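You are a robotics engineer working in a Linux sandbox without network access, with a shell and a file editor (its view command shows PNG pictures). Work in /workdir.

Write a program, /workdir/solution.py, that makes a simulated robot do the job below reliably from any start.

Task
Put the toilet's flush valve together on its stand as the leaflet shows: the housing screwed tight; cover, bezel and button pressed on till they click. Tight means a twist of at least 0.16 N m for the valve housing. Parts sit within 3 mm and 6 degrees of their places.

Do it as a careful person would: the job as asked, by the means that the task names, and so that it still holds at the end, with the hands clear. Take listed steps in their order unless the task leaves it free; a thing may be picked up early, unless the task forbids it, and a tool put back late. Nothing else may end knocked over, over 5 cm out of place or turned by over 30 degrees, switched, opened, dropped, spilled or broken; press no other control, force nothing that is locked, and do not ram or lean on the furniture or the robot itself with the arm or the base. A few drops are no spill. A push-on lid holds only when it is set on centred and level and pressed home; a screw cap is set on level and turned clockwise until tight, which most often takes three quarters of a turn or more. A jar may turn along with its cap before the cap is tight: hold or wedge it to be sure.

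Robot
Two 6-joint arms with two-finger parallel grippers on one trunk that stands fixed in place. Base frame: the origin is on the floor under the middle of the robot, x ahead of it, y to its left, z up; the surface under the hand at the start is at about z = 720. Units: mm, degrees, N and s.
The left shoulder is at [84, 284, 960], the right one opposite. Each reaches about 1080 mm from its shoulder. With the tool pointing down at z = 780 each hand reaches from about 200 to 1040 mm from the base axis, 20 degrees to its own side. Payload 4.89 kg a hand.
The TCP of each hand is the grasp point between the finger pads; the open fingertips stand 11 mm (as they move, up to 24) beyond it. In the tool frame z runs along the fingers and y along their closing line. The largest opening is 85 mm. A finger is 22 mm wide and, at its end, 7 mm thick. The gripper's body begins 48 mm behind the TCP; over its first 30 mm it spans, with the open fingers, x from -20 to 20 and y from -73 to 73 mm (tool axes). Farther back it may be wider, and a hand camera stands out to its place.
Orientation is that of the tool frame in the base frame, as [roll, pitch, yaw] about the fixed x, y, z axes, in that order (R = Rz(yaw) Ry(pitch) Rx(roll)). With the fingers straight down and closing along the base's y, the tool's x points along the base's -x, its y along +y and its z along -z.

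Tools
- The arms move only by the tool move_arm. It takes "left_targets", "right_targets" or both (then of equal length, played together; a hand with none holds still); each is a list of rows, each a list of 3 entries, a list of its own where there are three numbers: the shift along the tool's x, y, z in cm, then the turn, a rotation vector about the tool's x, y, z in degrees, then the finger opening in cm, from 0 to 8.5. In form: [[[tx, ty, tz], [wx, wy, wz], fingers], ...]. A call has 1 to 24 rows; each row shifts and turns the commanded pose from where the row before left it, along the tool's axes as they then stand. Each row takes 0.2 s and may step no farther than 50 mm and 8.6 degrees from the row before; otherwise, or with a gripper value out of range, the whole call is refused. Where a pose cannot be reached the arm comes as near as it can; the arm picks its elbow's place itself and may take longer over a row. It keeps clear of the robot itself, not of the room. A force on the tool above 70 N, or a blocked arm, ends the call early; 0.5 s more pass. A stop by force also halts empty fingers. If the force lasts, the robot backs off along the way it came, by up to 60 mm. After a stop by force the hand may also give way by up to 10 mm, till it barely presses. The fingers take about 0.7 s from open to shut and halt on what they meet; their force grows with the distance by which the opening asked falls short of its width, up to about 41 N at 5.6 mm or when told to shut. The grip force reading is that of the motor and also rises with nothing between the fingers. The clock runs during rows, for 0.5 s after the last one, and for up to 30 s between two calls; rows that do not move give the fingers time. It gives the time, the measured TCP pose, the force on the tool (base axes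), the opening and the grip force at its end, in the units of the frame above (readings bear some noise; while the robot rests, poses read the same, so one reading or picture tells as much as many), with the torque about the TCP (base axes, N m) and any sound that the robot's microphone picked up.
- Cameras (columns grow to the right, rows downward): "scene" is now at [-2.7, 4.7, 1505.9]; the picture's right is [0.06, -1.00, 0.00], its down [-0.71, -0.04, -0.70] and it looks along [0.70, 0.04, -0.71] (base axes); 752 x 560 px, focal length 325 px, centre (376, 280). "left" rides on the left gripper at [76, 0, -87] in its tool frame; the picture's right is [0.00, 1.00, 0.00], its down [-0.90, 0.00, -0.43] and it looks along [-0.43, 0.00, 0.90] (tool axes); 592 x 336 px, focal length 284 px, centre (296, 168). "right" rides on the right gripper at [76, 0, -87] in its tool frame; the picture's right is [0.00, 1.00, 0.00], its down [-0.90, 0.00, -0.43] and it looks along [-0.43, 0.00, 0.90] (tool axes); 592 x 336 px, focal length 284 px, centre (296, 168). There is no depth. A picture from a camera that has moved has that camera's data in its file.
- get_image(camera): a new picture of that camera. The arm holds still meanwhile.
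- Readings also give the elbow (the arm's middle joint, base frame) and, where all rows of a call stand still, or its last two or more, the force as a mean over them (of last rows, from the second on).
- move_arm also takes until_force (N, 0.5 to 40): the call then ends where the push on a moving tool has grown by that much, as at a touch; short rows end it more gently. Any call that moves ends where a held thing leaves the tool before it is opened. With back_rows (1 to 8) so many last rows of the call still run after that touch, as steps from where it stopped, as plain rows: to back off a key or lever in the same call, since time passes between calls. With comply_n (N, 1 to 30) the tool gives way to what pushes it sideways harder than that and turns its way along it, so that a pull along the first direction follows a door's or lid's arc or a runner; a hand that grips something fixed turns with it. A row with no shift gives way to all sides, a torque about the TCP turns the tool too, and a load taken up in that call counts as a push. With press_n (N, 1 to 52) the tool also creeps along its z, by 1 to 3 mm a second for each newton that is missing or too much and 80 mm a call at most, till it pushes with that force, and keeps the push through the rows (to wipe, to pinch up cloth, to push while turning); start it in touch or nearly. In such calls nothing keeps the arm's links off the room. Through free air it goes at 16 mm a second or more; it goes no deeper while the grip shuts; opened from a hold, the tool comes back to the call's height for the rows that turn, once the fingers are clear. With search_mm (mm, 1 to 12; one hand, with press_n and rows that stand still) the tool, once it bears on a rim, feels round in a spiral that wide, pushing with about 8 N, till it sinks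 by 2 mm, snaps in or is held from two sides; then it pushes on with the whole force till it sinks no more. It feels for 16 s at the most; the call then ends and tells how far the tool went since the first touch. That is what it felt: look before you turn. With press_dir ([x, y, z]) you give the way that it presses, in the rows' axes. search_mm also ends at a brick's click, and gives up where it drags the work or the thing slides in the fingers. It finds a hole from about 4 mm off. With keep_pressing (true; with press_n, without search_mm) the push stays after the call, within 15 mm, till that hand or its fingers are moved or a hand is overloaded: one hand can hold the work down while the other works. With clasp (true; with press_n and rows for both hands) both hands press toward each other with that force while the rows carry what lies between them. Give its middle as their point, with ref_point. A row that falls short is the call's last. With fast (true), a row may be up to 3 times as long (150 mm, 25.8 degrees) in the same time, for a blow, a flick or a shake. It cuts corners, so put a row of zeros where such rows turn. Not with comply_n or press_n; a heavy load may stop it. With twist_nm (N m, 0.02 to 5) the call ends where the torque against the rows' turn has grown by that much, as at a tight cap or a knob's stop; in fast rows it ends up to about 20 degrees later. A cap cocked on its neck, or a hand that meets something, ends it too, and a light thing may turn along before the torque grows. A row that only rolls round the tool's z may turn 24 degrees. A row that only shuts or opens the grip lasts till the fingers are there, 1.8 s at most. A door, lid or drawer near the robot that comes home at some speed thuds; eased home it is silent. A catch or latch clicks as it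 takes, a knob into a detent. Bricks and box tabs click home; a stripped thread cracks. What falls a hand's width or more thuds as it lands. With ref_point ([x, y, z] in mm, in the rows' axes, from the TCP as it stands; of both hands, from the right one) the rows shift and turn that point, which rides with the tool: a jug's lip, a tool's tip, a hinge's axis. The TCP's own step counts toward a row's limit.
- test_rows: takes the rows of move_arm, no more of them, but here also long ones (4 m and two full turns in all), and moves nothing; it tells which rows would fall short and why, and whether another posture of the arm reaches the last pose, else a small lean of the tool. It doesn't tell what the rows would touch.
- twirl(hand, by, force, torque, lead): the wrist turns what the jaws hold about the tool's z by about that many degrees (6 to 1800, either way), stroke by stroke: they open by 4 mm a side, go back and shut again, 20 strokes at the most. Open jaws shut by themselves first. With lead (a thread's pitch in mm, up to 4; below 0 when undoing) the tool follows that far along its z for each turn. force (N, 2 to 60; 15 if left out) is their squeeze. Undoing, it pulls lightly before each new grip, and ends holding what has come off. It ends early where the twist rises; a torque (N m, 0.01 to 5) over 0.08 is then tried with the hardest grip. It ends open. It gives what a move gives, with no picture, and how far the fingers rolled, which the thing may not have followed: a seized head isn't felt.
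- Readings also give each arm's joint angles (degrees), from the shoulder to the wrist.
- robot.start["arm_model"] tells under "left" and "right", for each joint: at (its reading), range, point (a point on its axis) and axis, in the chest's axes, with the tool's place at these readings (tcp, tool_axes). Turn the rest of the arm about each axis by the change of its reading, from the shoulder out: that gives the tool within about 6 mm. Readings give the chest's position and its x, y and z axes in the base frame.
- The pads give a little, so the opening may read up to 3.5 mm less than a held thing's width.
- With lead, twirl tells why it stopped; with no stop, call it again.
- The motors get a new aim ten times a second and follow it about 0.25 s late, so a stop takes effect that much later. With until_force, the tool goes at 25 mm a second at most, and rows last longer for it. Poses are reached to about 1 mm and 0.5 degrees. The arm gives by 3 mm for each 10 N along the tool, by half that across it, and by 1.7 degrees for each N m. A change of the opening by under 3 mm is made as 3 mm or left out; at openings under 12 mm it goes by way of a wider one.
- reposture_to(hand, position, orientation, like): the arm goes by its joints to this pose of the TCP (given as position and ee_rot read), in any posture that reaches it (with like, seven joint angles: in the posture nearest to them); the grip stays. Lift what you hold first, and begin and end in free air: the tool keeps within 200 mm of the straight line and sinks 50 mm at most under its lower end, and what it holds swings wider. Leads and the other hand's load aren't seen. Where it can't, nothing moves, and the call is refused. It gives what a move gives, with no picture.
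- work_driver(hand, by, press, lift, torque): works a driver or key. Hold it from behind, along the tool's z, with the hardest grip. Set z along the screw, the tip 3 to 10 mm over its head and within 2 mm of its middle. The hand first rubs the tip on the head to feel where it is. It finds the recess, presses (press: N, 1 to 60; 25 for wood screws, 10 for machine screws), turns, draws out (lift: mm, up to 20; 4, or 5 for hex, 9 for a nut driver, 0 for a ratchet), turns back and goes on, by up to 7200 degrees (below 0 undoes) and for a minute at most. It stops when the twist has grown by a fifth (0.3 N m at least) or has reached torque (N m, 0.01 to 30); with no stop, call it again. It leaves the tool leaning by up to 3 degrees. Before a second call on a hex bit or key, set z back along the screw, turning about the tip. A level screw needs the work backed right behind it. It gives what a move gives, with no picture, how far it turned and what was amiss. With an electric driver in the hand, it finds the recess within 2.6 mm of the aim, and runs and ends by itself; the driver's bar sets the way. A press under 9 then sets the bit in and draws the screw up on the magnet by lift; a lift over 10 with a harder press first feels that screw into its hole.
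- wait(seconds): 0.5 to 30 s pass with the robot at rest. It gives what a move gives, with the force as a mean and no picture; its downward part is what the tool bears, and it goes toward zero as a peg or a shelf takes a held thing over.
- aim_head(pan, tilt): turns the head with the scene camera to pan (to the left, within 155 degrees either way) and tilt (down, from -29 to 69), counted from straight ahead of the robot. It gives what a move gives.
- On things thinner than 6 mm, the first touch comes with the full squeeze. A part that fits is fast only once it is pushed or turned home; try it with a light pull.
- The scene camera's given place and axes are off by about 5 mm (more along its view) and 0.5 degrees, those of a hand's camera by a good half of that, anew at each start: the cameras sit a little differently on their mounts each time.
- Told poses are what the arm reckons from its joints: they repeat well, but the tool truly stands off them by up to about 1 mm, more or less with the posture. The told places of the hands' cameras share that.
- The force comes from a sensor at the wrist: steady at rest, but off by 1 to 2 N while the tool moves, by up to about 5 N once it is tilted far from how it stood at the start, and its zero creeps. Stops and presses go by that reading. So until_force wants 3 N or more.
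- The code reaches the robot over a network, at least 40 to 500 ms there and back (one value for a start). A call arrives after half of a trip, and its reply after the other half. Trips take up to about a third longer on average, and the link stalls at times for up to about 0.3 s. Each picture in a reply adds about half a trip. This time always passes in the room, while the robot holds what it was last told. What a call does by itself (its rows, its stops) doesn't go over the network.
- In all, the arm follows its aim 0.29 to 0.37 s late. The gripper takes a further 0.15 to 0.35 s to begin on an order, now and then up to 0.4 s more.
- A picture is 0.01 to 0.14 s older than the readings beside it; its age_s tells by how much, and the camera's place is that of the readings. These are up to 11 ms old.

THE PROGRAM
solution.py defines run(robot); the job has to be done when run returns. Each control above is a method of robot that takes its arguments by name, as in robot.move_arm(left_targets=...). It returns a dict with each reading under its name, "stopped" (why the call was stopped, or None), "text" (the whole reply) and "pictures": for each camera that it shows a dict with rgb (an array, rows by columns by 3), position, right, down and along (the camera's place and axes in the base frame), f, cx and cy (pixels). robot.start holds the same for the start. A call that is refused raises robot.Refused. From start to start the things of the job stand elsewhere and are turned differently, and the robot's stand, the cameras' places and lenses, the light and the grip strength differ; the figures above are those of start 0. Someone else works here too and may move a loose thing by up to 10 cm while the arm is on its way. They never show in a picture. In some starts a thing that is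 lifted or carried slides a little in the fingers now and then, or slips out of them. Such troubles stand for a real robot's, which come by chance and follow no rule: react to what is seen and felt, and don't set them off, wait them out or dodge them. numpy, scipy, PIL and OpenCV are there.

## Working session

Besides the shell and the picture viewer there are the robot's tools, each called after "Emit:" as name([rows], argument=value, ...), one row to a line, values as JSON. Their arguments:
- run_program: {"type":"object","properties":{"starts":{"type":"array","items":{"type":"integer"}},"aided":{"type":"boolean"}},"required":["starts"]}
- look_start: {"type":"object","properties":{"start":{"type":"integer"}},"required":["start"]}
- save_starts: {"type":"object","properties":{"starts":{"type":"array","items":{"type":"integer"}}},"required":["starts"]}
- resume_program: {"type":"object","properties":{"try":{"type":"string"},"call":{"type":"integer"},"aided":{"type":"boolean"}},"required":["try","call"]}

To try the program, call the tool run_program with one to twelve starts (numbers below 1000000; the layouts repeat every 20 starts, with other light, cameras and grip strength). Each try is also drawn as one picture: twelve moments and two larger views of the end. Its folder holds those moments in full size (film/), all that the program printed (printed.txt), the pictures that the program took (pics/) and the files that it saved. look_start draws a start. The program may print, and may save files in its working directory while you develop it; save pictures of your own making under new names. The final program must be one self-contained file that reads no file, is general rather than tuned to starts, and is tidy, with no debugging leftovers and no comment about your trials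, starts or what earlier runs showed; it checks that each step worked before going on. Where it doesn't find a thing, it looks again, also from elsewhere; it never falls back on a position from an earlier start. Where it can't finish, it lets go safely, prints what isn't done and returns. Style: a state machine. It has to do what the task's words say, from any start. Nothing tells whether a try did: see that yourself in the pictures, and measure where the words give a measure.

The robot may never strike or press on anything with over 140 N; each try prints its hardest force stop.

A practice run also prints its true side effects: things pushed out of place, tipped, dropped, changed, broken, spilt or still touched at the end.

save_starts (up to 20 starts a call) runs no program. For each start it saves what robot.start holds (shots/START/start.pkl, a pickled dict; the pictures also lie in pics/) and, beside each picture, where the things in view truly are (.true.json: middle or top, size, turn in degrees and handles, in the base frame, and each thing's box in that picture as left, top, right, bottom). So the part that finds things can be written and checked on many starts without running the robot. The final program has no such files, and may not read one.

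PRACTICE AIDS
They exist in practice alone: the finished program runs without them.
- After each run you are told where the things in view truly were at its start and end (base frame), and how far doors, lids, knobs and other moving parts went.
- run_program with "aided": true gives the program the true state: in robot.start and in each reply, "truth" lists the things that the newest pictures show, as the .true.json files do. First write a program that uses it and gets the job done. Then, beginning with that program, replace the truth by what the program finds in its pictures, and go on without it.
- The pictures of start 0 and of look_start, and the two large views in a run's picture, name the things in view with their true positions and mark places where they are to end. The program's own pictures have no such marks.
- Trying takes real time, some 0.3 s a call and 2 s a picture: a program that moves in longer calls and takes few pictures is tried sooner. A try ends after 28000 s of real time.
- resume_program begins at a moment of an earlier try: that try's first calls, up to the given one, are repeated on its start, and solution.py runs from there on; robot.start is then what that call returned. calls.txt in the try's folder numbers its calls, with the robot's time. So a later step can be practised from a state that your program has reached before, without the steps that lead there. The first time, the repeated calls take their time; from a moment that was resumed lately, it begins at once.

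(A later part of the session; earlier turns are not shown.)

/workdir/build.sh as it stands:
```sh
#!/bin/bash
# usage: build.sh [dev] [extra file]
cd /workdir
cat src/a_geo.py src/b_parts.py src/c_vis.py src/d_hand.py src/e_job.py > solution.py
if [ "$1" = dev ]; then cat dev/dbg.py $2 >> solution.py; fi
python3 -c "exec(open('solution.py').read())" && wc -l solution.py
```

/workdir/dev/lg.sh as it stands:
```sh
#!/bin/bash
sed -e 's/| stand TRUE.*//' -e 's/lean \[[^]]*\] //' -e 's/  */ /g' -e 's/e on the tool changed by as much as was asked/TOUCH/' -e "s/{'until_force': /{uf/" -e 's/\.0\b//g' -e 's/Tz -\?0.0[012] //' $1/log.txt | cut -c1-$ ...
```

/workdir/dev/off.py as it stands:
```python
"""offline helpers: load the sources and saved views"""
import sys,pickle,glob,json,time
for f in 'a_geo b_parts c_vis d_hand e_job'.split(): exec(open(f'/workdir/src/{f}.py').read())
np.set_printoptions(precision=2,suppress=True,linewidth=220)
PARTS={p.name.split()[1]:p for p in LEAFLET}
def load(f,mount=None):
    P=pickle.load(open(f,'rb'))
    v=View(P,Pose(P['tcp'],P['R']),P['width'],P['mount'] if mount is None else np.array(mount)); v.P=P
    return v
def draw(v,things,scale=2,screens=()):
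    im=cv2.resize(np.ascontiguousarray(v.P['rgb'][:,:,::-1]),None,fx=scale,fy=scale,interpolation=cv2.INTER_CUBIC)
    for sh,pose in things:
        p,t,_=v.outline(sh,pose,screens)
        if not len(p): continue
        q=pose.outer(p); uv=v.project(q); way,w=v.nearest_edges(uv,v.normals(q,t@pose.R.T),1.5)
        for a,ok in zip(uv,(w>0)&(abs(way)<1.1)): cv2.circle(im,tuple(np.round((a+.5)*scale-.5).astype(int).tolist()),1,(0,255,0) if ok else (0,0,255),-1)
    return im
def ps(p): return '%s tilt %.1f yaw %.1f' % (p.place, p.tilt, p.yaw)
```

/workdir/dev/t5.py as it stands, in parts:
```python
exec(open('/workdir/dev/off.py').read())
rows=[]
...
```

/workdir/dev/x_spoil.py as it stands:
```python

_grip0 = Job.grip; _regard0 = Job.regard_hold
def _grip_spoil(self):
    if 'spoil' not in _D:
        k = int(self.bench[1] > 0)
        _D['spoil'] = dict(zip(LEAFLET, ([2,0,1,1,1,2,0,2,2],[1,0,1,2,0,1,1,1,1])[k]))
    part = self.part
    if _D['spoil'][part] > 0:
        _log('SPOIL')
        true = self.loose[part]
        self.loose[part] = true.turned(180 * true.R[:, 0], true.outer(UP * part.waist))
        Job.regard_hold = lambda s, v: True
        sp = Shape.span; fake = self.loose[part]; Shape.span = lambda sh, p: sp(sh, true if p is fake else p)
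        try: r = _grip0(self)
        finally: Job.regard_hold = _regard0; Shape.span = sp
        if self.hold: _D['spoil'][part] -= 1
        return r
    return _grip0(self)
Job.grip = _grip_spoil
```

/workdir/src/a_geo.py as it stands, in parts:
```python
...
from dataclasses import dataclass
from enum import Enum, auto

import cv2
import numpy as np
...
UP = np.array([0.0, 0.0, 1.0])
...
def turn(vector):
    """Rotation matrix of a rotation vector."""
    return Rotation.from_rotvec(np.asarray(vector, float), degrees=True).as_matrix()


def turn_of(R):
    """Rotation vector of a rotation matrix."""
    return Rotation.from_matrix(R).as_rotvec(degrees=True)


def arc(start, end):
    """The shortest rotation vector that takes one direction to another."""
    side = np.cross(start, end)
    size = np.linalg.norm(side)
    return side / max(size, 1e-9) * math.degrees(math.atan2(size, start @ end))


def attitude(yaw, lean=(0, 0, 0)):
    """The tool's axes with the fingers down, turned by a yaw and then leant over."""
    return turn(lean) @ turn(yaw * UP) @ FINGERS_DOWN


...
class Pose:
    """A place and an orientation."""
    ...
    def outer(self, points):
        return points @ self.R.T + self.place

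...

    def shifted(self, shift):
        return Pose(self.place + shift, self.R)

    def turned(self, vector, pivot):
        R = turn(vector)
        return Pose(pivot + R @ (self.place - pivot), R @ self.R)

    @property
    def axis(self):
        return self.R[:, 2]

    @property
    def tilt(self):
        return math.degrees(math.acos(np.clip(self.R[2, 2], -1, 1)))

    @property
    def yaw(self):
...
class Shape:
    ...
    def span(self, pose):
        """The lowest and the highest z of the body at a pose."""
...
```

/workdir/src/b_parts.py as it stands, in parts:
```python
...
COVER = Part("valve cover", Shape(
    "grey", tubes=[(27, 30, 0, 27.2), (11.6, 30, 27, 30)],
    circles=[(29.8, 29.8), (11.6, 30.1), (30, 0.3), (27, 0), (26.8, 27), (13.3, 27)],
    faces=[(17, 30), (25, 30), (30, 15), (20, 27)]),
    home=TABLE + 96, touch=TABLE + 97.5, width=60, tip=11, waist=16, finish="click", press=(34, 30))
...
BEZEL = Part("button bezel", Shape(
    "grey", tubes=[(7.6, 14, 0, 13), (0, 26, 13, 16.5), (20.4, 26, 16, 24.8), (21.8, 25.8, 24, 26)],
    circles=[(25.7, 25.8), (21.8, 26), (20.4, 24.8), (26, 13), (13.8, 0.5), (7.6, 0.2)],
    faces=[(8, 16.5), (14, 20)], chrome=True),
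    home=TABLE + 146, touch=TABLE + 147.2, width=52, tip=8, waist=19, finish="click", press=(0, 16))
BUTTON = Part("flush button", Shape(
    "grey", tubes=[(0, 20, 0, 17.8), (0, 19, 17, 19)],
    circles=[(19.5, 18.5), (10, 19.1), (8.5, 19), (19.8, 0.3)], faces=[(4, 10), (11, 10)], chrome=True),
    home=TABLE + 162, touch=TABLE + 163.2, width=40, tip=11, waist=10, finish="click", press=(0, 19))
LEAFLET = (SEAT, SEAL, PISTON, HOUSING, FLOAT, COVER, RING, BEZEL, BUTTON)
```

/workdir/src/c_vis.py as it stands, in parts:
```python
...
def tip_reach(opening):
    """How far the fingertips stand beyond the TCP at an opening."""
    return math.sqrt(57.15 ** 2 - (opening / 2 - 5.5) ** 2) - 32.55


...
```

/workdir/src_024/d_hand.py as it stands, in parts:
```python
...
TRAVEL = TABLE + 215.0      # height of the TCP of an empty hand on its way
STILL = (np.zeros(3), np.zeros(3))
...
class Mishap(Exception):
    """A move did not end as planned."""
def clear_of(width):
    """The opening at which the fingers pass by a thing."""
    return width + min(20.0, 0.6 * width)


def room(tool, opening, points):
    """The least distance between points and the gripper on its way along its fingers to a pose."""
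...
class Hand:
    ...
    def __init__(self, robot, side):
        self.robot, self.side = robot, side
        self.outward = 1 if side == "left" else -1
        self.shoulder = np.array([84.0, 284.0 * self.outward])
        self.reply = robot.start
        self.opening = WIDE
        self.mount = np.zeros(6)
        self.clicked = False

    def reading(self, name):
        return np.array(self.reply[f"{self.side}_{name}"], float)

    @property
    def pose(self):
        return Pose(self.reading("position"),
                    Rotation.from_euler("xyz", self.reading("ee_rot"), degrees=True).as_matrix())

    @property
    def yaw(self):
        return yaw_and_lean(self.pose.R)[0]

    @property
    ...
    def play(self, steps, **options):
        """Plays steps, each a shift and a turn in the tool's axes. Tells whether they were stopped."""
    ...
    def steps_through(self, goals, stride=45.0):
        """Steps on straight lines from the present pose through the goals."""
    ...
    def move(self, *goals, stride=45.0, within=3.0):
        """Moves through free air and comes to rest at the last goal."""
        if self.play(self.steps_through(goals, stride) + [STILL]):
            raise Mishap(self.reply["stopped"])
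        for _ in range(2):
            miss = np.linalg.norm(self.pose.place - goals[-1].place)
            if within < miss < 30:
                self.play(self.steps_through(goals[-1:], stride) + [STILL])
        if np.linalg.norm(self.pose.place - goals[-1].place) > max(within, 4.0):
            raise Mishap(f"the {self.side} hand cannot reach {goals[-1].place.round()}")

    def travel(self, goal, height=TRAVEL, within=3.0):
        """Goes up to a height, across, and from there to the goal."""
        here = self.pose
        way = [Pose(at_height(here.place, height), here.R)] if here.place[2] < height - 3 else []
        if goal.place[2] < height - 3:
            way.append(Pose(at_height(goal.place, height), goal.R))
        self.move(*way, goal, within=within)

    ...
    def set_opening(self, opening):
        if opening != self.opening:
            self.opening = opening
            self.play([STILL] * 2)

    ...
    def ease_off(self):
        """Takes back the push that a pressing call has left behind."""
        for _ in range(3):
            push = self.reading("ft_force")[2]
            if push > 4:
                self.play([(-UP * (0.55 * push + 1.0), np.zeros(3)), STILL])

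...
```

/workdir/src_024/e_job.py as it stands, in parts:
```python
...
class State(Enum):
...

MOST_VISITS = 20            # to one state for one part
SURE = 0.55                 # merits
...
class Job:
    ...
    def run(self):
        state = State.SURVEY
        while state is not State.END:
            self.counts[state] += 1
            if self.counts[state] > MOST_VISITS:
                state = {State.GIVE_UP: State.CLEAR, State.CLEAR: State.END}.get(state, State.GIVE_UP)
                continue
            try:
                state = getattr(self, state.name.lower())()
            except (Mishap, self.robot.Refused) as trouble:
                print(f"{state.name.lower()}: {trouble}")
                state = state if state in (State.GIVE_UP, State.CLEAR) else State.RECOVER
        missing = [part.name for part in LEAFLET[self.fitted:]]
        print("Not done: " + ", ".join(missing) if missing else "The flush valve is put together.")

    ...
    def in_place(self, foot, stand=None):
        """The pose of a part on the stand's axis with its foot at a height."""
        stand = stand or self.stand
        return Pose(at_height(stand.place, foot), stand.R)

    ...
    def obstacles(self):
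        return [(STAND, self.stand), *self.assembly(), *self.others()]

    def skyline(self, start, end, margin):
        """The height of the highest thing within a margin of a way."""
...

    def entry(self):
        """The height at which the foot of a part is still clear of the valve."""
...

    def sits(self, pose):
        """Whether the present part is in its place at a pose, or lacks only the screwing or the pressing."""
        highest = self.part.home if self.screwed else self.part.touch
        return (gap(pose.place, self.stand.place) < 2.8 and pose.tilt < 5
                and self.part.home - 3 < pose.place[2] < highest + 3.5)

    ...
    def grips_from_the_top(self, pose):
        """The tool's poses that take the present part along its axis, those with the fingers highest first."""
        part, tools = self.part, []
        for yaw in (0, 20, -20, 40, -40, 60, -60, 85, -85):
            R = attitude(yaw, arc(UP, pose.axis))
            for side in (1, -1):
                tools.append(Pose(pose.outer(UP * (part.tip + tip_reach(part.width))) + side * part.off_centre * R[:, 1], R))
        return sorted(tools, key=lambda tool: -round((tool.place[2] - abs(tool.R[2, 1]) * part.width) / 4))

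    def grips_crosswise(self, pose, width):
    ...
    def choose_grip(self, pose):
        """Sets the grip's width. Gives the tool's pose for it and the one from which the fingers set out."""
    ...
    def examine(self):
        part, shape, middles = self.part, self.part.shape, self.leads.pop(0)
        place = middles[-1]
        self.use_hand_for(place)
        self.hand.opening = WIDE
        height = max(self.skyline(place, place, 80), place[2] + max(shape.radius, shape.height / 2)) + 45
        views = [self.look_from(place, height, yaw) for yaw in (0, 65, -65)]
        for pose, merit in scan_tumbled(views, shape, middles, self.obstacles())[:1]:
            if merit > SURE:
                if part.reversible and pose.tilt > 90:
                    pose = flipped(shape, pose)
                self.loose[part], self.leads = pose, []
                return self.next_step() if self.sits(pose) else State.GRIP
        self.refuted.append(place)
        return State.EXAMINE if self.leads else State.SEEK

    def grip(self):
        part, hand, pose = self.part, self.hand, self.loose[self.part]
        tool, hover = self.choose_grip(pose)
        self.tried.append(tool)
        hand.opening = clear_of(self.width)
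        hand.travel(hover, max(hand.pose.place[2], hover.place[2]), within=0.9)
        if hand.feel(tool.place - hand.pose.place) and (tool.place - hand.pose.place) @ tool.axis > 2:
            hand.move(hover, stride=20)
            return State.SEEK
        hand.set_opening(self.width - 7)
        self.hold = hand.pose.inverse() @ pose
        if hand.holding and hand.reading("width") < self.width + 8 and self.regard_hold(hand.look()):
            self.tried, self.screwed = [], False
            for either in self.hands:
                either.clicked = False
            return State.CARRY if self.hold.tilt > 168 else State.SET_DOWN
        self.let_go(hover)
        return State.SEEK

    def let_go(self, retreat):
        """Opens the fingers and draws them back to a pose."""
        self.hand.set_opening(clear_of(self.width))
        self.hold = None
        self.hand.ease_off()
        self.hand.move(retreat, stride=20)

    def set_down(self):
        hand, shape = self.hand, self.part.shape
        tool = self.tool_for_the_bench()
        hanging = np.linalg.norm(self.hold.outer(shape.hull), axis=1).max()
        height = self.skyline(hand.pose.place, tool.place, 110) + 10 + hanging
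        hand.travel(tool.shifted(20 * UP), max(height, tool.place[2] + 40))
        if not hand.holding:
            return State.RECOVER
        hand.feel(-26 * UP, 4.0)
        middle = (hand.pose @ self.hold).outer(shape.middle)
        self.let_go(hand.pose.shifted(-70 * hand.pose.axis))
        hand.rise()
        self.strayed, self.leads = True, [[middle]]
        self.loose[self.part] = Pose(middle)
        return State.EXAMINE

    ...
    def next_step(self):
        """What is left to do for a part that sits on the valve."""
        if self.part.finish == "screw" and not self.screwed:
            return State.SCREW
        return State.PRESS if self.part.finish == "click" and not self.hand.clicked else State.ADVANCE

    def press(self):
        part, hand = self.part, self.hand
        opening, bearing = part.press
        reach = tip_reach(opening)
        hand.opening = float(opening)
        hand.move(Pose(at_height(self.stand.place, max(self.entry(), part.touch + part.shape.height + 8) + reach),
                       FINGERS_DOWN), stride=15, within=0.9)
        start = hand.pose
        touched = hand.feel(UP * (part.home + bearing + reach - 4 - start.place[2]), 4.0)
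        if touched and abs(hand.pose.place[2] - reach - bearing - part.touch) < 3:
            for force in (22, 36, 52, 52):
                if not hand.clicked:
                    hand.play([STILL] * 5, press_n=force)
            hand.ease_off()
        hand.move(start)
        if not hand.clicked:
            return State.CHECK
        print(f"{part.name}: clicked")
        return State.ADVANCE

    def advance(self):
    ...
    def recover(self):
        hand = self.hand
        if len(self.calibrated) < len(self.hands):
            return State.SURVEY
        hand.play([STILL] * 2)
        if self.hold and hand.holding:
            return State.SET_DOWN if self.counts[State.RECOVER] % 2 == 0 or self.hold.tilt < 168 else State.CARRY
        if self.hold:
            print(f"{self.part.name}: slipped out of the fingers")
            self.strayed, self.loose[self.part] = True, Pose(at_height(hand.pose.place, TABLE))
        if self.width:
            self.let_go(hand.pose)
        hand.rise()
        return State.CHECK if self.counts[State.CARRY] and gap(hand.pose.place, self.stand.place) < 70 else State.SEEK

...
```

```bash
cd /workdir && export OMP_NUM_THREADS=1 OPENBLAS_NUM_THREADS=1 && cat > dev/ed.py <<'EOF'
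def sub(f,a,b):
    f='/workdir/src/'+{'a':'a_geo','b':'b_parts','c':'c_vis','d':'d_hand','e':'e_job'}[f]+'.py'
    s=open(f).read(); assert s.count(a)==1,(f,a,s.count(a)); open(f,'w').write(s.replace(a,b))
EOF
python3 - <<'EOF'
exec(open('/workdir/dev/ed.py').read())
sub('e','''        """The tool's poses that take the present part along its axis, those with the fingers highest first."""
        part, tools = self.part, []
        for yaw in (0, 20, -20, 40, -40, 60, -60, 85, -85):
            R = attitude(yaw, arc(UP, pose.axis))
            for side in (1, -1):
                tools.append(Pose(pose.outer(UP * (part.tip + tip_reach(part.width))) + side * part.off_centre * R[:, 1], R))
        return sorted(tools, key=lambda tool: -round((tool.place[2] - abs(tool.R[2, 1]) * part.width) / 4))
''','''        """The tool's poses that take the present part from its top, the straight and the high ones first."""
        part, ranked = self.part, []
        for lean, yaw, side in product((0, 25, -25), (0, 20, -20, 40, -40, 60, -60, 85, -85, 110, -110), (1, -1)):
            R = attitude(yaw, arc(UP, pose.axis)) @ turn([0, lean, 0])
            tips = pose.outer(UP * max(part.tip, 0.22 * abs(lean))) + side * part.off_centre * R[:, 1]
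            if R[2, 2] < -0.8 and (part.off_centre or side == 1):
                lower_tip = tips[2] - abs(R[2, 1]) * part.width
                ranked.append(((abs(lean), -round(lower_tip / 4)), Pose(tips - tip_reach(part.width) * R[:, 2], R)))
        return [tool for _, tool in sorted(ranked, key=lambda entry: entry[0])]
''')
sub('a','from enum import Enum, auto\n','from enum import Enum, auto\nfrom itertools import product\n')
EOF
cat > dev/t8.py <<'EOF'
exec(open('/workdir/dev/off.py').read())
import random
class R_: start={}; Refused=Exception
rnd=random.Random(1)
for k,part in enumerate(LEAFLET):
    J=Job(R_); J.stand=Pose([685,0,720]); J.bench=J.stand.place; J.fitted=k
    pts=np.vstack([p.outer(s.hull) for s,p in J.obstacles()]); sh=part.shape; out=[]; bad=[]
    for i in range(150):
        tilt=rnd.choice([0,0,180,90,90,20,160]); R=turn(rnd.uniform(0,360)*UP)@turn([tilt,0,0])
        d=rnd.uniform(50,135); a=rnd.uniform(0,6.283)
        p=Pose(J.stand.place+[d*math.cos(a),d*math.sin(a),0]-R@sh.middle,R)
        h=p.outer(sh.hull); r=np.hypot(h[:,0]-685,h[:,1]).min()
        if r<41: continue
        p=p.shifted(UP*((733.5 if r<70 else 720)-sh.span(p)[0]))
        tool,hover=J.choose_grip(p); m=room(tool,clear_of(J.width),pts); out.append(m)
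        if m<1: bad.append('t%d d%.0f a%.0f m%.0f'%(tilt,d,math.degrees(a),m))
    out=np.array(out); print(part.name,len(out),'<5:',(out<5).sum(),'<1:',len(bad),bad[:7])
EOF
python3 dev/t8.py
```

```text
valve seat 113 <5: 1 <1: 0 []
rubber seal 127 <5: 18 <1: 2 ['t160 d76 a309 m-3', 't90 d73 a281 m-2']
valve piston 111 <5: 4 <1: 0 []
valve housing 102 <5: 5 <1: 0 []
valve float 127 <5: 16 <1: 4 ['t90 d69 a327 m-2', 't90 d84 a348 m-5', 't90 d75 a222 m-9', 't90 d99 a305 m1']
valve cover 118 <5: 4 <1: 2 ['t90 d83 a358 m-7', 't90 d75 a143 m-1']
spacer ring 133 <5: 29 <1: 15 ['t90 d71 a47 m-2', 't160 d64 a259 m1', 't90 d63 a72 m0', 't90 d101 a46 m-0', 't90 d58 a44 m1', 't0 d67 a352 m-0', 't160 d102 a291 m-2']
button bezel 120 <5: 6 <1: 5 ['t160 d71 a75 m-0', 't160 d76 a293 m-0', 't90 d77 a35 m-4', 't160 d71 a130 m-2', 't90 d92 a56 m-3']
flush button 132 <5: 21 <1: 10 ['t90 d109 a358 m1', 't160 d105 a45 m-1', 't20 d67 a11 m-10', 't90 d98 a20 m1', 't160 d70 a249 m-4', 't90 d101 a33 m0', 't90 d63 a42 m-12']
```

```bash
cd /workdir && export OMP_NUM_THREADS=1 OPENBLAS_NUM_THREADS=1 && python3 - <<'EOF'
exec(open('/workdir/dev/ed.py').read())
sub('e','''        part, tools = self.part, []
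        for yaw in sorted(range(-125, 126, 5), key=abs):
            closing = attitude(yaw)[:, 1]
            if abs(closing @ pose.axis) < 0.06:
                for lean in (35, 0, -30):
                    R = attitude(yaw, -lean * closing)
                    tips = pose.outer(UP * part.waist) + 8 * R[:, 2]
                    tips[2] = max(tips[2], part.shape.span(pose)[0] + 2.5 + 11 * abs(R[2, 0]))
                    tools.append(Pose(tips - tip_reach(width) * R[:, 2], R))
        return sorted(tools, key=lambda tool: round(3 * tool.R @ (-0.25, 0, 1) @ pose.axis, 1))
''','''        waist, floor, ranked = pose.outer(UP * self.part.waist), self.part.shape.span(pose)[0], []
        for yaw, sway in product(sorted(range(-125, 126, 5), key=abs), (0, 9, -9, 18, -18)):
            swayed = attitude(yaw) @ turn([sway, 0, 0])
            for lean in (35, 0, -30) if abs(swayed[:, 1] @ pose.axis) < 0.06 else ():
                R = swayed @ turn([0, -lean, 0])
                tips = waist + 8 * R[:, 2]
                tips[2] = max(tips[2], floor + 2.5 + 11 * abs(R[2, 0]) + (clear_of(width) / 2 + 7) * abs(R[2, 1]))
                if not sway or (tips - waist) @ R[:, 2] > 0:
                    righting = round(3 * R @ (-0.25, 0, 1) @ pose.axis, 1)
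                    ranked.append(((abs(sway), righting), Pose(tips - tip_reach(width) * R[:, 2], R)))
        return [tool for _, tool in sorted(ranked, key=lambda entry: entry[0])]
''')
sub('e','product((0, 25, -25),','product((0, 20, -20, 35, -35),')
EOF
python3 dev/t8.py; python3 - <<'EOF'
exec(open('/workdir/dev/off.py').read())
for yaw in (0,40):
    c=attitude(yaw)[:,1]; print(np.abs(attitude(yaw,-35*c)-attitude(yaw)@turn([0,-35,0])).max())
EOF
```

```text
valve seat 113 <5: 0 <1: 0 []
rubber seal 127 <5: 3 <1: 0 []
valve piston 111 <5: 0 <1: 0 []
valve housing 102 <5: 0 <1: 0 []
valve float 127 <5: 4 <1: 2 ['t90 d69 a327 m0', 't90 d75 a222 m-4']
valve cover 118 <5: 2 <1: 1 ['t90 d75 a143 m0']
spacer ring 133 <5: 5 <1: 3 ['t20 d92 a29 m-1', 't90 d65 a230 m-4', 't20 d74 a357 m-3']
button bezel 120 <5: 1 <1: 1 ['t90 d77 a35 m-1']
flush button 132 <5: 4 <1: 2 ['t20 d67 a11 m-0', 't90 d63 a42 m-10']
0.0
1.1102230246251565e-16
```

```bash
cd /workdir && export OMP_NUM_THREADS=1 OPENBLAS_NUM_THREADS=1 && python3 - <<'EOF'
exec(open('/workdir/dev/ed.py').read())
sub('d','''        if self.play(self.steps_through(goals, stride) + [STILL]):
            raise Mishap(self.reply["stopped"])
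        for _ in range(2):
            miss = np.linalg.norm(self.pose.place - goals[-1].place)
            if within < miss < 30:
                self.play(self.steps_through(goals[-1:], stride) + [STILL])
        if np.linalg.norm(self.pose.place - goals[-1].place) > max(within, 4.0):
            raise Mishap(f"the {self.side} hand cannot reach {goals[-1].place.round()}")
''','''        for way in (goals, goals[-1:], goals[-1:]):
            if self.play(self.steps_through(way, stride) + [STILL]):
                raise Mishap(self.reply["stopped"])
            if np.linalg.norm(self.reading("ft_force")) > 12:
                raise Mishap(f"the {self.side} hand has met something")
            miss = np.linalg.norm(self.pose.place - goals[-1].place)
            if not within < miss < 30:
                break
        if miss > max(within, 4.0):
            raise Mishap(f"the {self.side} hand cannot reach {goals[-1].place.round()}")
''')
sub('d','''    @property
    def holding(self):''','''    @property
    def holding(self):''')
sub('e','MOST_VISITS = 20 ','MOST_VISITS = 30 ')
sub('e','except (Mishap, self.robot.Refused) as trouble:','except (Mishap, ValueError, self.robot.Refused) as trouble:')
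sub('e','and self.part.home - 3 < pose.place[2]','and self.part.home - 5 < pose.place[2]')
sub('e','height = max(self.skyline(place, place, 80),','height = max(self.skyline(place, place, 110),')
sub('e','''        hand.travel(hover, max(hand.pose.place[2], hover.place[2]), within=0.9)
''','''        turning = np.linalg.norm(turn_of(hand.pose.R.T @ hover.R)) > 10
        hand.travel(hover, max(TRAVEL if turning else hand.pose.place[2], hover.place[2]), within=0.9)
''')
sub('e','''    def let_go(self, retreat):
        """Opens the fingers and draws them back to a pose."""
        self.hand.set_opening(clear_of(self.width))
        self.hold = None
        self.hand.ease_off()
        self.hand.move(retreat, stride=20)
''','''    def let_go(self, retreat=None):
        """Opens the fingers and draws them back to a pose, if one is given."""
        self.hand.set_opening(clear_of(self.width))
        self.hold = None
        self.hand.ease_off()
        if retreat:
            self.hand.move(retreat, stride=20)
''')
sub('e','            self.let_go(hand.pose)\n','            self.let_go()\n')
sub('e','tool.place, 110) + 10 + hanging','tool.place, 110) + 40 + hanging')
sub('e','''        return State.PRESS if self.part.finish == "click" and not self.hand.clicked else State.ADVANCE
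''','''        return State.PRESS if self.part.finish == "click" else State.ADVANCE
''')
sub('e','''        if touched and abs(hand.pose.place[2] - reach - bearing - part.touch) < 3:
            for force in (22, 36, 52, 52):
                if not hand.clicked:
                    hand.play([STILL] * 5, press_n=force)
            hand.ease_off()
        hand.move(start)
        if not hand.clicked:
            return State.CHECK
        print(f"{part.name}: clicked")
        return State.ADVANCE
''','''        clicked = False
        if touched and -4 < hand.pose.place[2] - reach - bearing - part.touch < 3:
            for force in (22, 36, 52, 52):
                if not clicked:
                    hand.play([STILL] * 5, press_n=force)
                    clicked = any(either.clicked for either in self.hands)
            hand.ease_off()
        hand.move(start)
        if clicked:
            print(f"{part.name}: clicked")
            return State.ADVANCE
        self.loose[part] = self.in_place(part.touch)
        return State.CHECK if self.counts[State.PRESS] % 3 else State.GRIP
''')
EOF
grep -h -A1 "until_force': 4.0" runs/02[05]*/log.txt | grep -B1 "press_n': 22" | grep until | awk '{print $4, $0}' | sed -e 's/^\(w[0-9]*\).*-> \[\([^]]*\)\].*TRUE \[\([^]]*\)\].*/\1 \2 | \3/' | awk '{print $1,$4,$NF}' | sort | awk '{k=$1" "$3; a[k]=a[k]" "$2} END{for(k in a) print k, a[k]}' | sort; python3 -c "
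exec(open('/workdir/dev/off.py').read())
for p in (COVER,BEZEL,BUTTON): print(p.name, p.touch+p.press[1]+tip_reach(p.press[0]))"
```

```text
w0 880.0  907. 907. 907.2 907.2 907.5
w0 881.0  907.3 907.5 907.7 908. 908. 908.4
w0 893.0  925.9 925.9 926. 926.1 926.1 926.2 926.2 926.2 926.3 926.4 926.5
w34 832.0  870.3 870.5 870.6
w34 833.0  870. 870.3 870.4 870.5 870.6 870.7 870.8 870.9 871. 871.1 871.5
valve cover 870.9310012414926
button bezel 907.5347299369523
flush button 926.5347299369523
```

```bash
cd /workdir && sed -i 's/(\[2,0,1,1,1,2,0,2,2\],\[1,0,1,2,0,1,1,1,1\])/([0,1,0,0,0,0,0,2,2],[0,0,0,0,0,0,0,1,1])/' dev/x_spoil.py && ./build.sh dev dev/x_spoil.py
```

```text
1337 solution.py
```

Emit:
run_program(starts=[22,23,35,41], aided=true)

```text
start 22: the program ran to its end; ended at 1800 s after 664 calls; force stops 0; side effects: none; picture: runs/026_start22/film.png
truly, at the start (base frame, mm): valve stand middle [735.0, 70.0, 732.0], turned -90.0 degrees; valve seat middle [825.0, 240.0, 752.0], turned -90.0 degrees; rubber seal middle [720.0, 240.0, 739.0], turned -90.0 degrees; valve piston middle [837.0, -90.0, 787.0], turned -90.0 degrees; valve float middle [825.0, 340.0, 744.0], turned -90.0 degrees; spacer ring middle [720.0, 340.0, 735.0], turned -90.0 degrees; valve housing middle [839.0, -214.0, 758.0], turned -90.0 degrees; valve cover middle [711.0, -214.0, 744.0], turned -90.0 degrees; button bezel middle [711.0, -86.0, 742.0], turned -90.0 degrees; flush button middle [775.0, -146.0, 738.0], turned -90.0 degrees; seal board middle [775.0, 290.0, 728.0], turned -90.0 degrees; housing board middle [775.0, -150.0, 734.0], turned -90.0 degrees
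truly, at the end (base frame, mm): valve stand middle [735.0, 70.0, 732.0], turned -90.0 degrees; valve seat middle [735.0, 70.0, 757.0], turned -92.0 degrees; valve housing middle [735.0, 70.0, 793.0], turned 95.0 degrees; valve cover middle [735.0, 70.0, 831.0], turned -89.0 degrees; button bezel middle [736.0, 70.0, 879.0], turned -178.0 degrees; flush button middle [554.0, 191.0, 740.0], turned 0.0 degrees; seal board middle [775.0, 290.0, 728.0], turned -90.0 degrees; housing board middle [775.0, -150.0, 734.0], turned -90.0 degrees
valve seat: fitted
rubber seal: fitted
valve piston: fitted
valve housing: tight at 0.27 N m
valve housing: fitted
valve float: fitted
valve cover: clicked
valve cover: fitted
spacer ring: fitted
button bezel: clicked
button bezel: fitted
Not done: flush button

start 23: the program ran to its end; ended at 713 s after 347 calls; force stops 0; side effects: none; picture: runs/026_start23/film.png
truly, at the start (base frame, mm): valve stand middle [685.0, -30.0, 732.0], turned -90.0 degrees; valve seat middle [775.0, 140.0, 752.0], turned -90.0 degrees; rubber seal middle [670.0, 140.0, 739.0], turned -90.0 degrees; valve piston middle [787.0, -190.0, 787.0], turned -90.0 degrees; valve float middle [775.0, 240.0, 744.0], turned -90.0 degrees; spacer ring middle [670.0, 240.0, 735.0], turned -90.0 degrees; valve housing middle [789.0, -314.0, 758.0], turned -90.0 degrees; valve cover middle [661.0, -314.0, 744.0], turned -90.0 degrees; button bezel middle [661.0, -186.0, 742.0], turned -90.0 degrees; flush button middle [725.0, -246.0, 738.0], turned -90.0 degrees; seal board middle [725.0, 190.0, 728.0], turned -90.0 degrees; housing board middle [725.0, -250.0, 734.0], turned -90.0 degrees
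truly, at the end (base frame, mm): valve stand middle [685.0, -30.0, 732.0], turned -90.0 degrees; valve seat middle [685.0, -30.0, 757.0], turned -90.0 degrees; rubber seal middle [679.0, 144.0, 739.0], turned -61.0 degrees; valve piston middle [787.0, -190.0, 787.0], turned -90.0 degrees; valve float middle [775.0, 240.0, 744.0], turned -90.0 degrees; spacer ring middle [670.0, 240.0, 735.0], turned -90.0 degrees; valve housing middle [789.0, -314.0, 758.0], turned -90.0 degrees; valve cover middle [661.0, -314.0, 744.0], turned -90.0 degrees; button bezel middle [661.0, -186.0, 742.0], turned -90.0 degrees; flush button middle [725.0, -246.0, 738.0], turned -90.0 degrees; housing board middle [725.0, -250.0, 734.0], turned -90.0 degrees; seal board middle [725.0, 190.0, 728.0], turned -90.0 degrees
valve seat: fitted
Not done: rubber seal, valve piston, valve housing, valve float, valve cover, spacer ring, button bezel, flush button

start 35: the program ran to its end; ended at 856 s after 349 calls; force stops 0; side effects: none; picture: runs/026_start35/film.png
truly, at the start (base frame, mm): valve stand middle [635.0, -30.0, 732.0], turned -90.0 degrees; valve seat middle [725.0, 140.0, 752.0], turned -90.0 degrees; rubber seal middle [620.0, 140.0, 739.0], turned -90.0 degrees; valve piston middle [737.0, -190.0, 787.0], turned -90.0 degrees; valve float middle [725.0, 240.0, 744.0], turned -90.0 degrees; spacer ring middle [620.0, 240.0, 735.0], turned -90.0 degrees; valve housing middle [739.0, -314.0, 758.0], turned -90.0 degrees; valve cover middle [611.0, -314.0, 744.0], turned -90.0 degrees; button bezel middle [611.0, -186.0, 742.0], turned -90.0 degrees; flush button middle [675.0, -246.0, 738.0], turned -90.0 degrees; housing board middle [675.0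, -250.0, 734.0], turned -90.0 degrees; seal board middle [675.0, 190.0, 728.0], turned -90.0 degrees; flush valve leaflet middle [975.0, -8.0, 853.0], turned -90.0 degrees
truly, at the end (base frame, mm): valve stand middle [635.0, -30.0, 732.0], turned -90.0 degrees; valve seat middle [635.0, -29.0, 757.0], turned -90.0 degrees; rubber seal middle [626.0, 140.0, 739.0], turned -91.0 degrees; valve piston middle [737.0, -190.0, 787.0], turned -90.0 degrees; valve float middle [725.0, 240.0, 744.0], turned -90.0 degrees; spacer ring middle [620.0, 240.0, 735.0], turned -90.0 degrees; valve housing middle [739.0, -314.0, 758.0], turned -90.0 degrees; valve cover middle [611.0, -314.0, 744.0], turned -90.0 degrees; button bezel middle [611.0, -186.0, 742.0], turned -90.0 degrees; flush button middle [675.0, -246.0, 738.0], turned -90.0 degrees; housing board middle [675.0, -250.0, 734.0], turned -90.0 degrees; seal board middle [675.0, 190.0, 728.0], turned -90.0 degrees
valve seat: fitted
Not done: rubber seal, valve piston, valve housing, valve float, valve cover, spacer ring, button bezel, flush button

start 41: the program ran to its end; ended at 2190 s after 1012 calls; force stops 0; side effects: none; picture: runs/026_start41/film.png
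truly, at the start (base frame, mm): valve stand middle [635.0, 70.0, 732.0], turned -90.0 degrees; valve seat middle [725.0, 240.0, 752.0], turned -90.0 degrees; rubber seal middle [620.0, 240.0, 739.0], turned -90.0 degrees; valve piston middle [737.0, -90.0, 787.0], turned -90.0 degrees; valve float middle [725.0, 340.0, 744.0], turned -90.0 degrees; spacer ring middle [620.0, 340.0, 735.0], turned -90.0 degrees; valve housing middle [739.0, -214.0, 758.0], turned -90.0 degrees; valve cover middle [611.0, -214.0, 744.0], turned -90.0 degrees; button bezel middle [611.0, -86.0, 742.0], turned -90.0 degrees; flush button middle [675.0, -146.0, 738.0], turned -90.0 degrees; seal board middle [675.0, 290.0, 728.0], turned -90.0 degrees; housing board middle [675.0, -150.0, 734.0], turned -90.0 degrees; flush valve leaflet middle [961.0, 77.0, 853.0], turned -92.0 degrees
truly, at the end (base frame, mm): valve stand middle [636.0, 70.0, 732.0], turned -89.0 degrees; valve seat middle [636.0, 70.0, 757.0], turned -89.0 degrees; spacer ring middle [636.0, 69.0, 852.0], turned -99.0 degrees; valve housing middle [636.0, 70.0, 793.0], turned 94.0 degrees; valve cover middle [636.0, 70.0, 831.0], turned -87.0 degrees; button bezel middle [636.0, 69.0, 879.0], turned 6.0 degrees; flush button middle [470.0, -52.0, 740.0], turned -180.0 degrees; seal board middle [675.0, 290.0, 728.0], turned -90.0 degrees; housing board middle [675.0, -150.0, 734.0], turned -90.0 degrees
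valve seat: fitted
rubber seal: fitted
valve piston: fitted
valve housing: tight at 0.28 N m
valve housing: fitted
valve float: fitted
valve cover: clicked
valve cover: fitted
spacer ring: fitted
button bezel: clicked
button bezel: fitted
seek: the left hand cannot reach [ 383. -335.  935.]
seek: the left hand cannot reach [ 383. -335.  935.]
seek: the left hand cannot reach [ 383. -335.  935.]
seek: the left hand cannot reach [ 383. -335.  935.]
seek: the left hand cannot reach [ 383. -335.  935.]
seek: the left hand cannot reach [ 383. -335.  935.]
seek: the left hand cannot reach [ 383. -335.  935.]
seek: the left hand cannot reach [ 383. -335.  935.]
seek: the left hand cannot reach [ 383. -335.  935.]
seek: the left hand cannot reach [ 383. -335.  935.]
seek: the left hand cannot reach [ 383. -335.  935.]
seek: the left hand cannot reach [ 383. -335.  935.]
Not done: flush button
```

```bash
cd /workdir; python3 dev/seq.py runs/026_* | cut -c1-420; show(){ echo "== $1 $2"; dev/lg.sh runs/026_start$1 165 | awk -v p="$2" -v N=$3 '$0 ~ p{f=1} f{print; n++} n>N{exit}' | grep -v -E "^ ?[0-9.]+ [lr] n[0-9]+ w85 ->|PIC|stand True|stock|tumbled 1" | sed -e 's/ z \[.*//' ; }; show 23 "GRIP rubber seal" 26; show 22 "GRIP flush button" 60;  show 41 "GRIP flush button" 60
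```

```text
026_start22 1799s maxF 4 button:D | housing  kskksGcIWr? | bezel  ksGDXkXGcIr?P | button  ksGDXGkXGDXGkXkXGDXGkXXGDXGkXGDXGkXGDXGkXGDXGkXGDXGkXXXGDXGkXGDXGkXGDXGkXGDXGkXGDXGkX#
026_start23 713s maxF 7 seal:G | seal  ksGksGksGksGksGksGksGksGksGksGksGksGksGksGksGksGksGksGksGksGksGksGksGksGksGksGksGksGksGksG#
026_start35 856s maxF 6 seal:G | seal  ksGksGksGksGksGksGksGksGksGksGksGksGksGksGksGksGksGksGksGksGksGksGksGksGksGksGksGksGksGksG#
026_start41 2190s maxF 12 button:G | bezel  ksGDXkXGcIr?P | button @(-166,-122,740)t90 ksGDXkXkXGkXk!kXkXkXk!kXk!kXkXkXk!kXkXk!kXk!kXk!k!k!kXk!k!kXk!kX#
== 23 GRIP rubber seal
GRIP rubber seal
 79.2 l n15 w66 -> [654.2 140.5 775.1] yaw -0.3 F [-0.2 -0.8 -0.3] Tz 0.09 w 66.4 TRUE [670, 140, 739] yaw -90 tilt 0
 80.8 l n5 w66 {uf6} -> [662.7 139.6 764.4] yaw -0.3 F [ 0.3 -0.4 -0.2] Tz 0.04 w 66.4 TRUE [670, 140, 739] yaw -90 tilt 0
 82.5 l n2 w39 -> [662.7 139.7 764.3] yaw -0.3 F [ 0.4 -0.5 -0.1] Tz 0.05 w 38.9 TRUE [670, 140, 740] yaw -90 tilt 0
 84 l n2 w66 -> [662.7 139.7 764.3] yaw -0.3 F [ 0.3 -0.4 -0.2] Tz 0.05 w 65.5 TRUE [670, 140, 739] yaw -90 tilt 0
 85.1 l n2 w66 -> [654.8 140.5 775.6] yaw 0.3 F [-0.4 0.1 -1.6] w 65.5 TRUE [670, 140, 739] yaw -90 tilt 0
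SEEK rubber seal
 88 l n11 w66 -> [654.8 139.3 935.4] yaw 0.1 F [-1.2 0.7 0.3] w 65.5 TRUE [670, 140, 739] yaw -90 tilt 0
SIGHT rubber seal
 sighted at [670.61 139.96 737. ] tilt 0 yaw -0
SPOIL
GRIP rubber seal
 97.4 l n16 w66 -> [656.7 148.1 775.4] yaw -29.7 F [-0.3 0.4 0.5] w 66.4 TRUE [670, 140, 739] yaw -90 tilt 0
 99.1 l n5 w66 {uf6} -> [663.7 144.1 764.2] yaw -29.7 F [-0.9 0.5 -1.1] w 66.4 TRUE [670, 140, 739] yaw -90 tilt 0
 100.5 l n2 w39 -> [663.7 144.1 764.3] yaw -29.7 F [-1. 0.1 -0.2] Tz 0.03 w 38.9 TRUE [671, 140, 740] yaw -89 tilt 0
 102 l n2 w66 -> [663.7 144.2 764.3] yaw -29.7 F [-0.9 0.2 -0.8] w 65.5 TRUE [671, 140, 739] yaw -89 tilt 0
 103.1 l n2 w66 -> [656.2 147.6 774.9] yaw -30.2 F [ 0.3 0.1 -1.3] Tz -0.03 w 65.5 TRUE [671, 140, 739] yaw -89 tilt 0
SEEK rubber seal
 106.3 l n12 w66 -> [655.5 140.5 935.5] yaw -0 F [-1.7 1. -0.3] w 65.5 TRUE [671, 140, 739] yaw -89 tilt 0
== 22 GRIP flush button
GRIP flush button
 517.1 r n15 w60 -> [ 752.9 -147.4 777. ] yaw 0.1 F [-0.1 -1.5 2.7] Tz 0.08 w 60.4 TRUE [775, -146, 738] yaw -90 tilt 0
 520 r n9 w60 {uf6} -> [ 767.3 -147.2 756.6] yaw 0.1 F [-0.7 -1.5 2.3] Tz 0.08 w 60.4 TRUE [775, -146, 738] yaw -90 tilt 0
 522.6 r n2 w33 -> [ 767.2 -147.2 756.7] yaw 0.1 F [-0.8 -1.5 2.8] Tz 0.09 w 39.9 TRUE [775, -147, 739] yaw -90 tilt 0
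SET_DOWN flush button
 528.5 r n21 w33 -> [554.4 -33. 768.8] yaw 90.2 F [3.4 1.5 1.9] Tz -0.48 w 39.9 TRUE [554, -50, 761] yaw 0 tilt 90
 531.3 r n9 w33 {uf4} -> [554.5 -32.6 748.1] yaw 90.2 F [2.9 0.8 3. ] Tz -0.43 w 39.9 TOUCH TRUE [554, -50, 740] yaw 0 tilt 90
 533.3 r n2 w60 -> [554.5 -32.6 748.1] yaw 90.2 F [3.1 0.7 2.5] Tz -0.43 w 60.7 TRUE [557, -50, 740] yaw 0 tilt 90
 535.4 r n5 w60 -> [554.9 24.3 789. ] yaw 90.2 F [3.5 0.5 1.2] Tz -0.49 w 60.7 TRUE [557, -50, 740] yaw 0 tilt 90
 539 r n13 w60 -> [554.8 24.3 935.2] yaw 90.2 F [ 1.1 -0.3 0.4] w 60.7 TRUE [557, -50, 740] yaw 0 tilt 90
EXAMINE flush button
 542.9 r n14 w60 -> [ 538.8 -400.3 959.8] yaw -0.2 F [0.2 0. 0.3] w 60.7 TRUE [557, -50, 740] yaw 0 tilt 90
 tumbled 3 [554. -50. 740.] [556.1 -49.3 738.4] t89 0.64 | [556.2 -49.6 738.6] t90 0.61 | [556.1 -53.2 738. ] t81 0.30
GRIP flush button
 566.2 l n15 w60 -> [555.2 -15.6 785.6] yaw -89.8 F [1. 1.4 0. ] Tz -0.09 w 60.4 TRUE [557, -50, 740] yaw 0 tilt 90
 567.6 l n2 w60 -> [556.3 -15.3 786.7] yaw -90.3 F [1. 0.7 0. ] Tz -0.10 w 60.4 TRUE [557, -50, 740] yaw 0 tilt 90
 571.7 l n15 w60 {uf6} -> [556.4 -40.3 750.8] yaw -90.3 F [ 1.3 1. -0.2] Tz -0.10 w 60.4 TRUE [557, -50, 740] yaw 0 tilt 90
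 574.2 l n2 w33 -> [556.5 -40.1 751. ] yaw -90.3 F [0.9 1.3 0.2] Tz -0.08 w 39.6 TRUE [557, -50, 740] yaw 0 tilt 90
 hold False [-7.99 -0.37 21.16] axis [ 0.81 -0. -0.59] 0.00 world [556.07 -58.78 738.25] tilt 89.1 yaw 168.5
 576.9 l n2 w60 -> [556.5 -40.1 751. ] yaw -90.3 F [1.1 1.2 0. ] Tz -0.09 w 60.4 TRUE [554, -50, 740] yaw 0 tilt 90
 578.7 l n4 w60 -> [556.3 -15.3 785.7] yaw -89.7 F [ 1.4 0.6 -0.9] Tz -0.14 w 60.4 TRUE [554, -50, 740] yaw 0 tilt 90
SEEK flush button
 583.5 l n19 w60 -> [541. -59.7 935.7] yaw -0.1 F [0.2 0.6 0.4] w 60.4 TRUE [554, -50, 740] yaw 0 tilt 90
 strays []
 587.1 l n3 w60 -> [ 588. -130.5 934.1] yaw -0.2 F [0.4 0.3 0.3] w 60.4 TRUE [554, -50, 740] yaw 0 tilt 90
 strays [array([552., -49., 738.])]
EXAMINE flush button
 tumbled 3 [552. -49. 738.] [553. -49.6 740.4] t92 0.60 | [553. -49.8 740.5] t88 0.54 | [550.5 -46.7 737.1] t83 0.34
GRIP flush button
 617.5 l n31 w60 -> [552.9 -20.6 788.5] yaw 90 F [ 1.2 1. -0.2] Tz -0.09 w 60.4 TRUE [554, -50, 740] yaw 0 tilt 90
 621.3 l n14 w60 {uf6} -> [553.5 -41.7 753.2] yaw 89.9 F [1.5 1.2 0.3] Tz -0.11 w 60.4 TRUE [554, -50, 740] yaw 0 tilt 90
 623.9 l n2 w33 -> [553.6 -41.5 753.4] yaw 90 F [1.1 1.5 0.2] Tz -0.09 w 39.9 TRUE [554, -50, 740] yaw 0 tilt 90
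 hold True [ 6.23 0.64 22.23] axis [-0.87 -0.01 -0.49] 0.68 world [553. -57.98 737.23] tilt 90.6 yaw 168.7
SET_DOWN flush button
 627.9 l n11 w33 -> [554.6 196.8 776.5] yaw 90.5 F [1.1 0.8 0. ] Tz -0.07 w 39.9 TRUE [555, 189, 763] yaw 0 tilt 89
 631 l n9 w33 {uf4} -> [554.6 196.7 753.4] yaw 90.5 F [ 1.5 0.5 -0.1] Tz -0.10 w 39.9 TOUCH TRUE [555, 189, 740] yaw 0 tilt 89
 632.8 l n2 w60 -> [554.6 196.8 753.4] yaw 90.5 F [ 1.3 0.7 -0.3] Tz -0.08 w 60.7 TRUE [558, 189, 740] yaw 0 tilt 90
== 41 GRIP flush button
GRIP flush button
 441.2 r n15 w60 -> [ 651.6 -146.4 776.7] yaw -0.1 F [ 0.9 -1. -2.5] Tz 0.11 w 60 TRUE [675, -146, 738] yaw -90 tilt 0
 443.8 r n9 w60 {uf6} -> [ 665.9 -146.6 756. ] yaw -0.1 F [ 0.4 -0.8 -2.4] Tz 0.11 w 60 TRUE [675, -146, 738] yaw -90 tilt 0
 446.2 r n2 w33 -> [ 665.9 -146.7 756. ] yaw -0.1 F [ 0.5 -1. -2.7] Tz 0.13 w 40.1 TRUE [675, -147, 738] yaw -90 tilt 0
SET_DOWN flush button
 451.6 r n21 w33 -> [466.5 -70.5 768.9] yaw -90.2 F [ 1. 1.3 -2.9] Tz 0.19 w 40.1 TRUE [467, -53, 760] yaw -180 tilt 90
 454.1 r n9 w33 {uf4} -> [466.8 -70. 748.8] yaw -90.2 F [ 1. 1.2 -2.7] Tz 0.17 w 40.1 TOUCH TRUE [467, -52, 740] yaw -180 tilt 90
 455.9 r n2 w60 -> [466.8 -70. 748.8] yaw -90.2 F [ 0.8 1. -2.9] Tz 0.16 w 59.5 TRUE [470, -52, 740] yaw -180 tilt 90
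 457.7 r n5 w60 -> [ 466.2 -127.8 789.3] yaw -90.2 F [ 1. 1.6 -3.2] Tz 0.18 w 59.5 TRUE [470, -52, 740] yaw -180 tilt 90
 461.1 r n13 w60 -> [ 467.1 -127.4 934.9] yaw -90.3 F [ 0.6 -0.1 -0.2] w 59.5 TRUE [470, -52, 740] yaw -180 tilt 90
EXAMINE flush button
 464.7 r n14 w60 -> [ 540.4 -400.2 959.5] yaw -0 F [ 0.8 0.3 -0.4] w 59.5 TRUE [470, -52, 740] yaw -180 tilt 90
 tumbled 3 [468. -53. 740.] [469.8 -52.2 740.6] t88 0.55 | [469.9 -52.1 739.5] t89 0.53 | [469.5 -51.6 740.6] t143 0.37
SEEK flush button
 strays []
 strays []
 strays []
 strays [array([635., 43., 739.])]
EXAMINE flush button
 tumbled 3 [635. 43. 739.] [635. 58.2 739.4] t106 0.00 | [635.1 58.4 739.5] t75 0.00 | [635.7 57.9 738.8] t75 0.00
SEEK flush button
```

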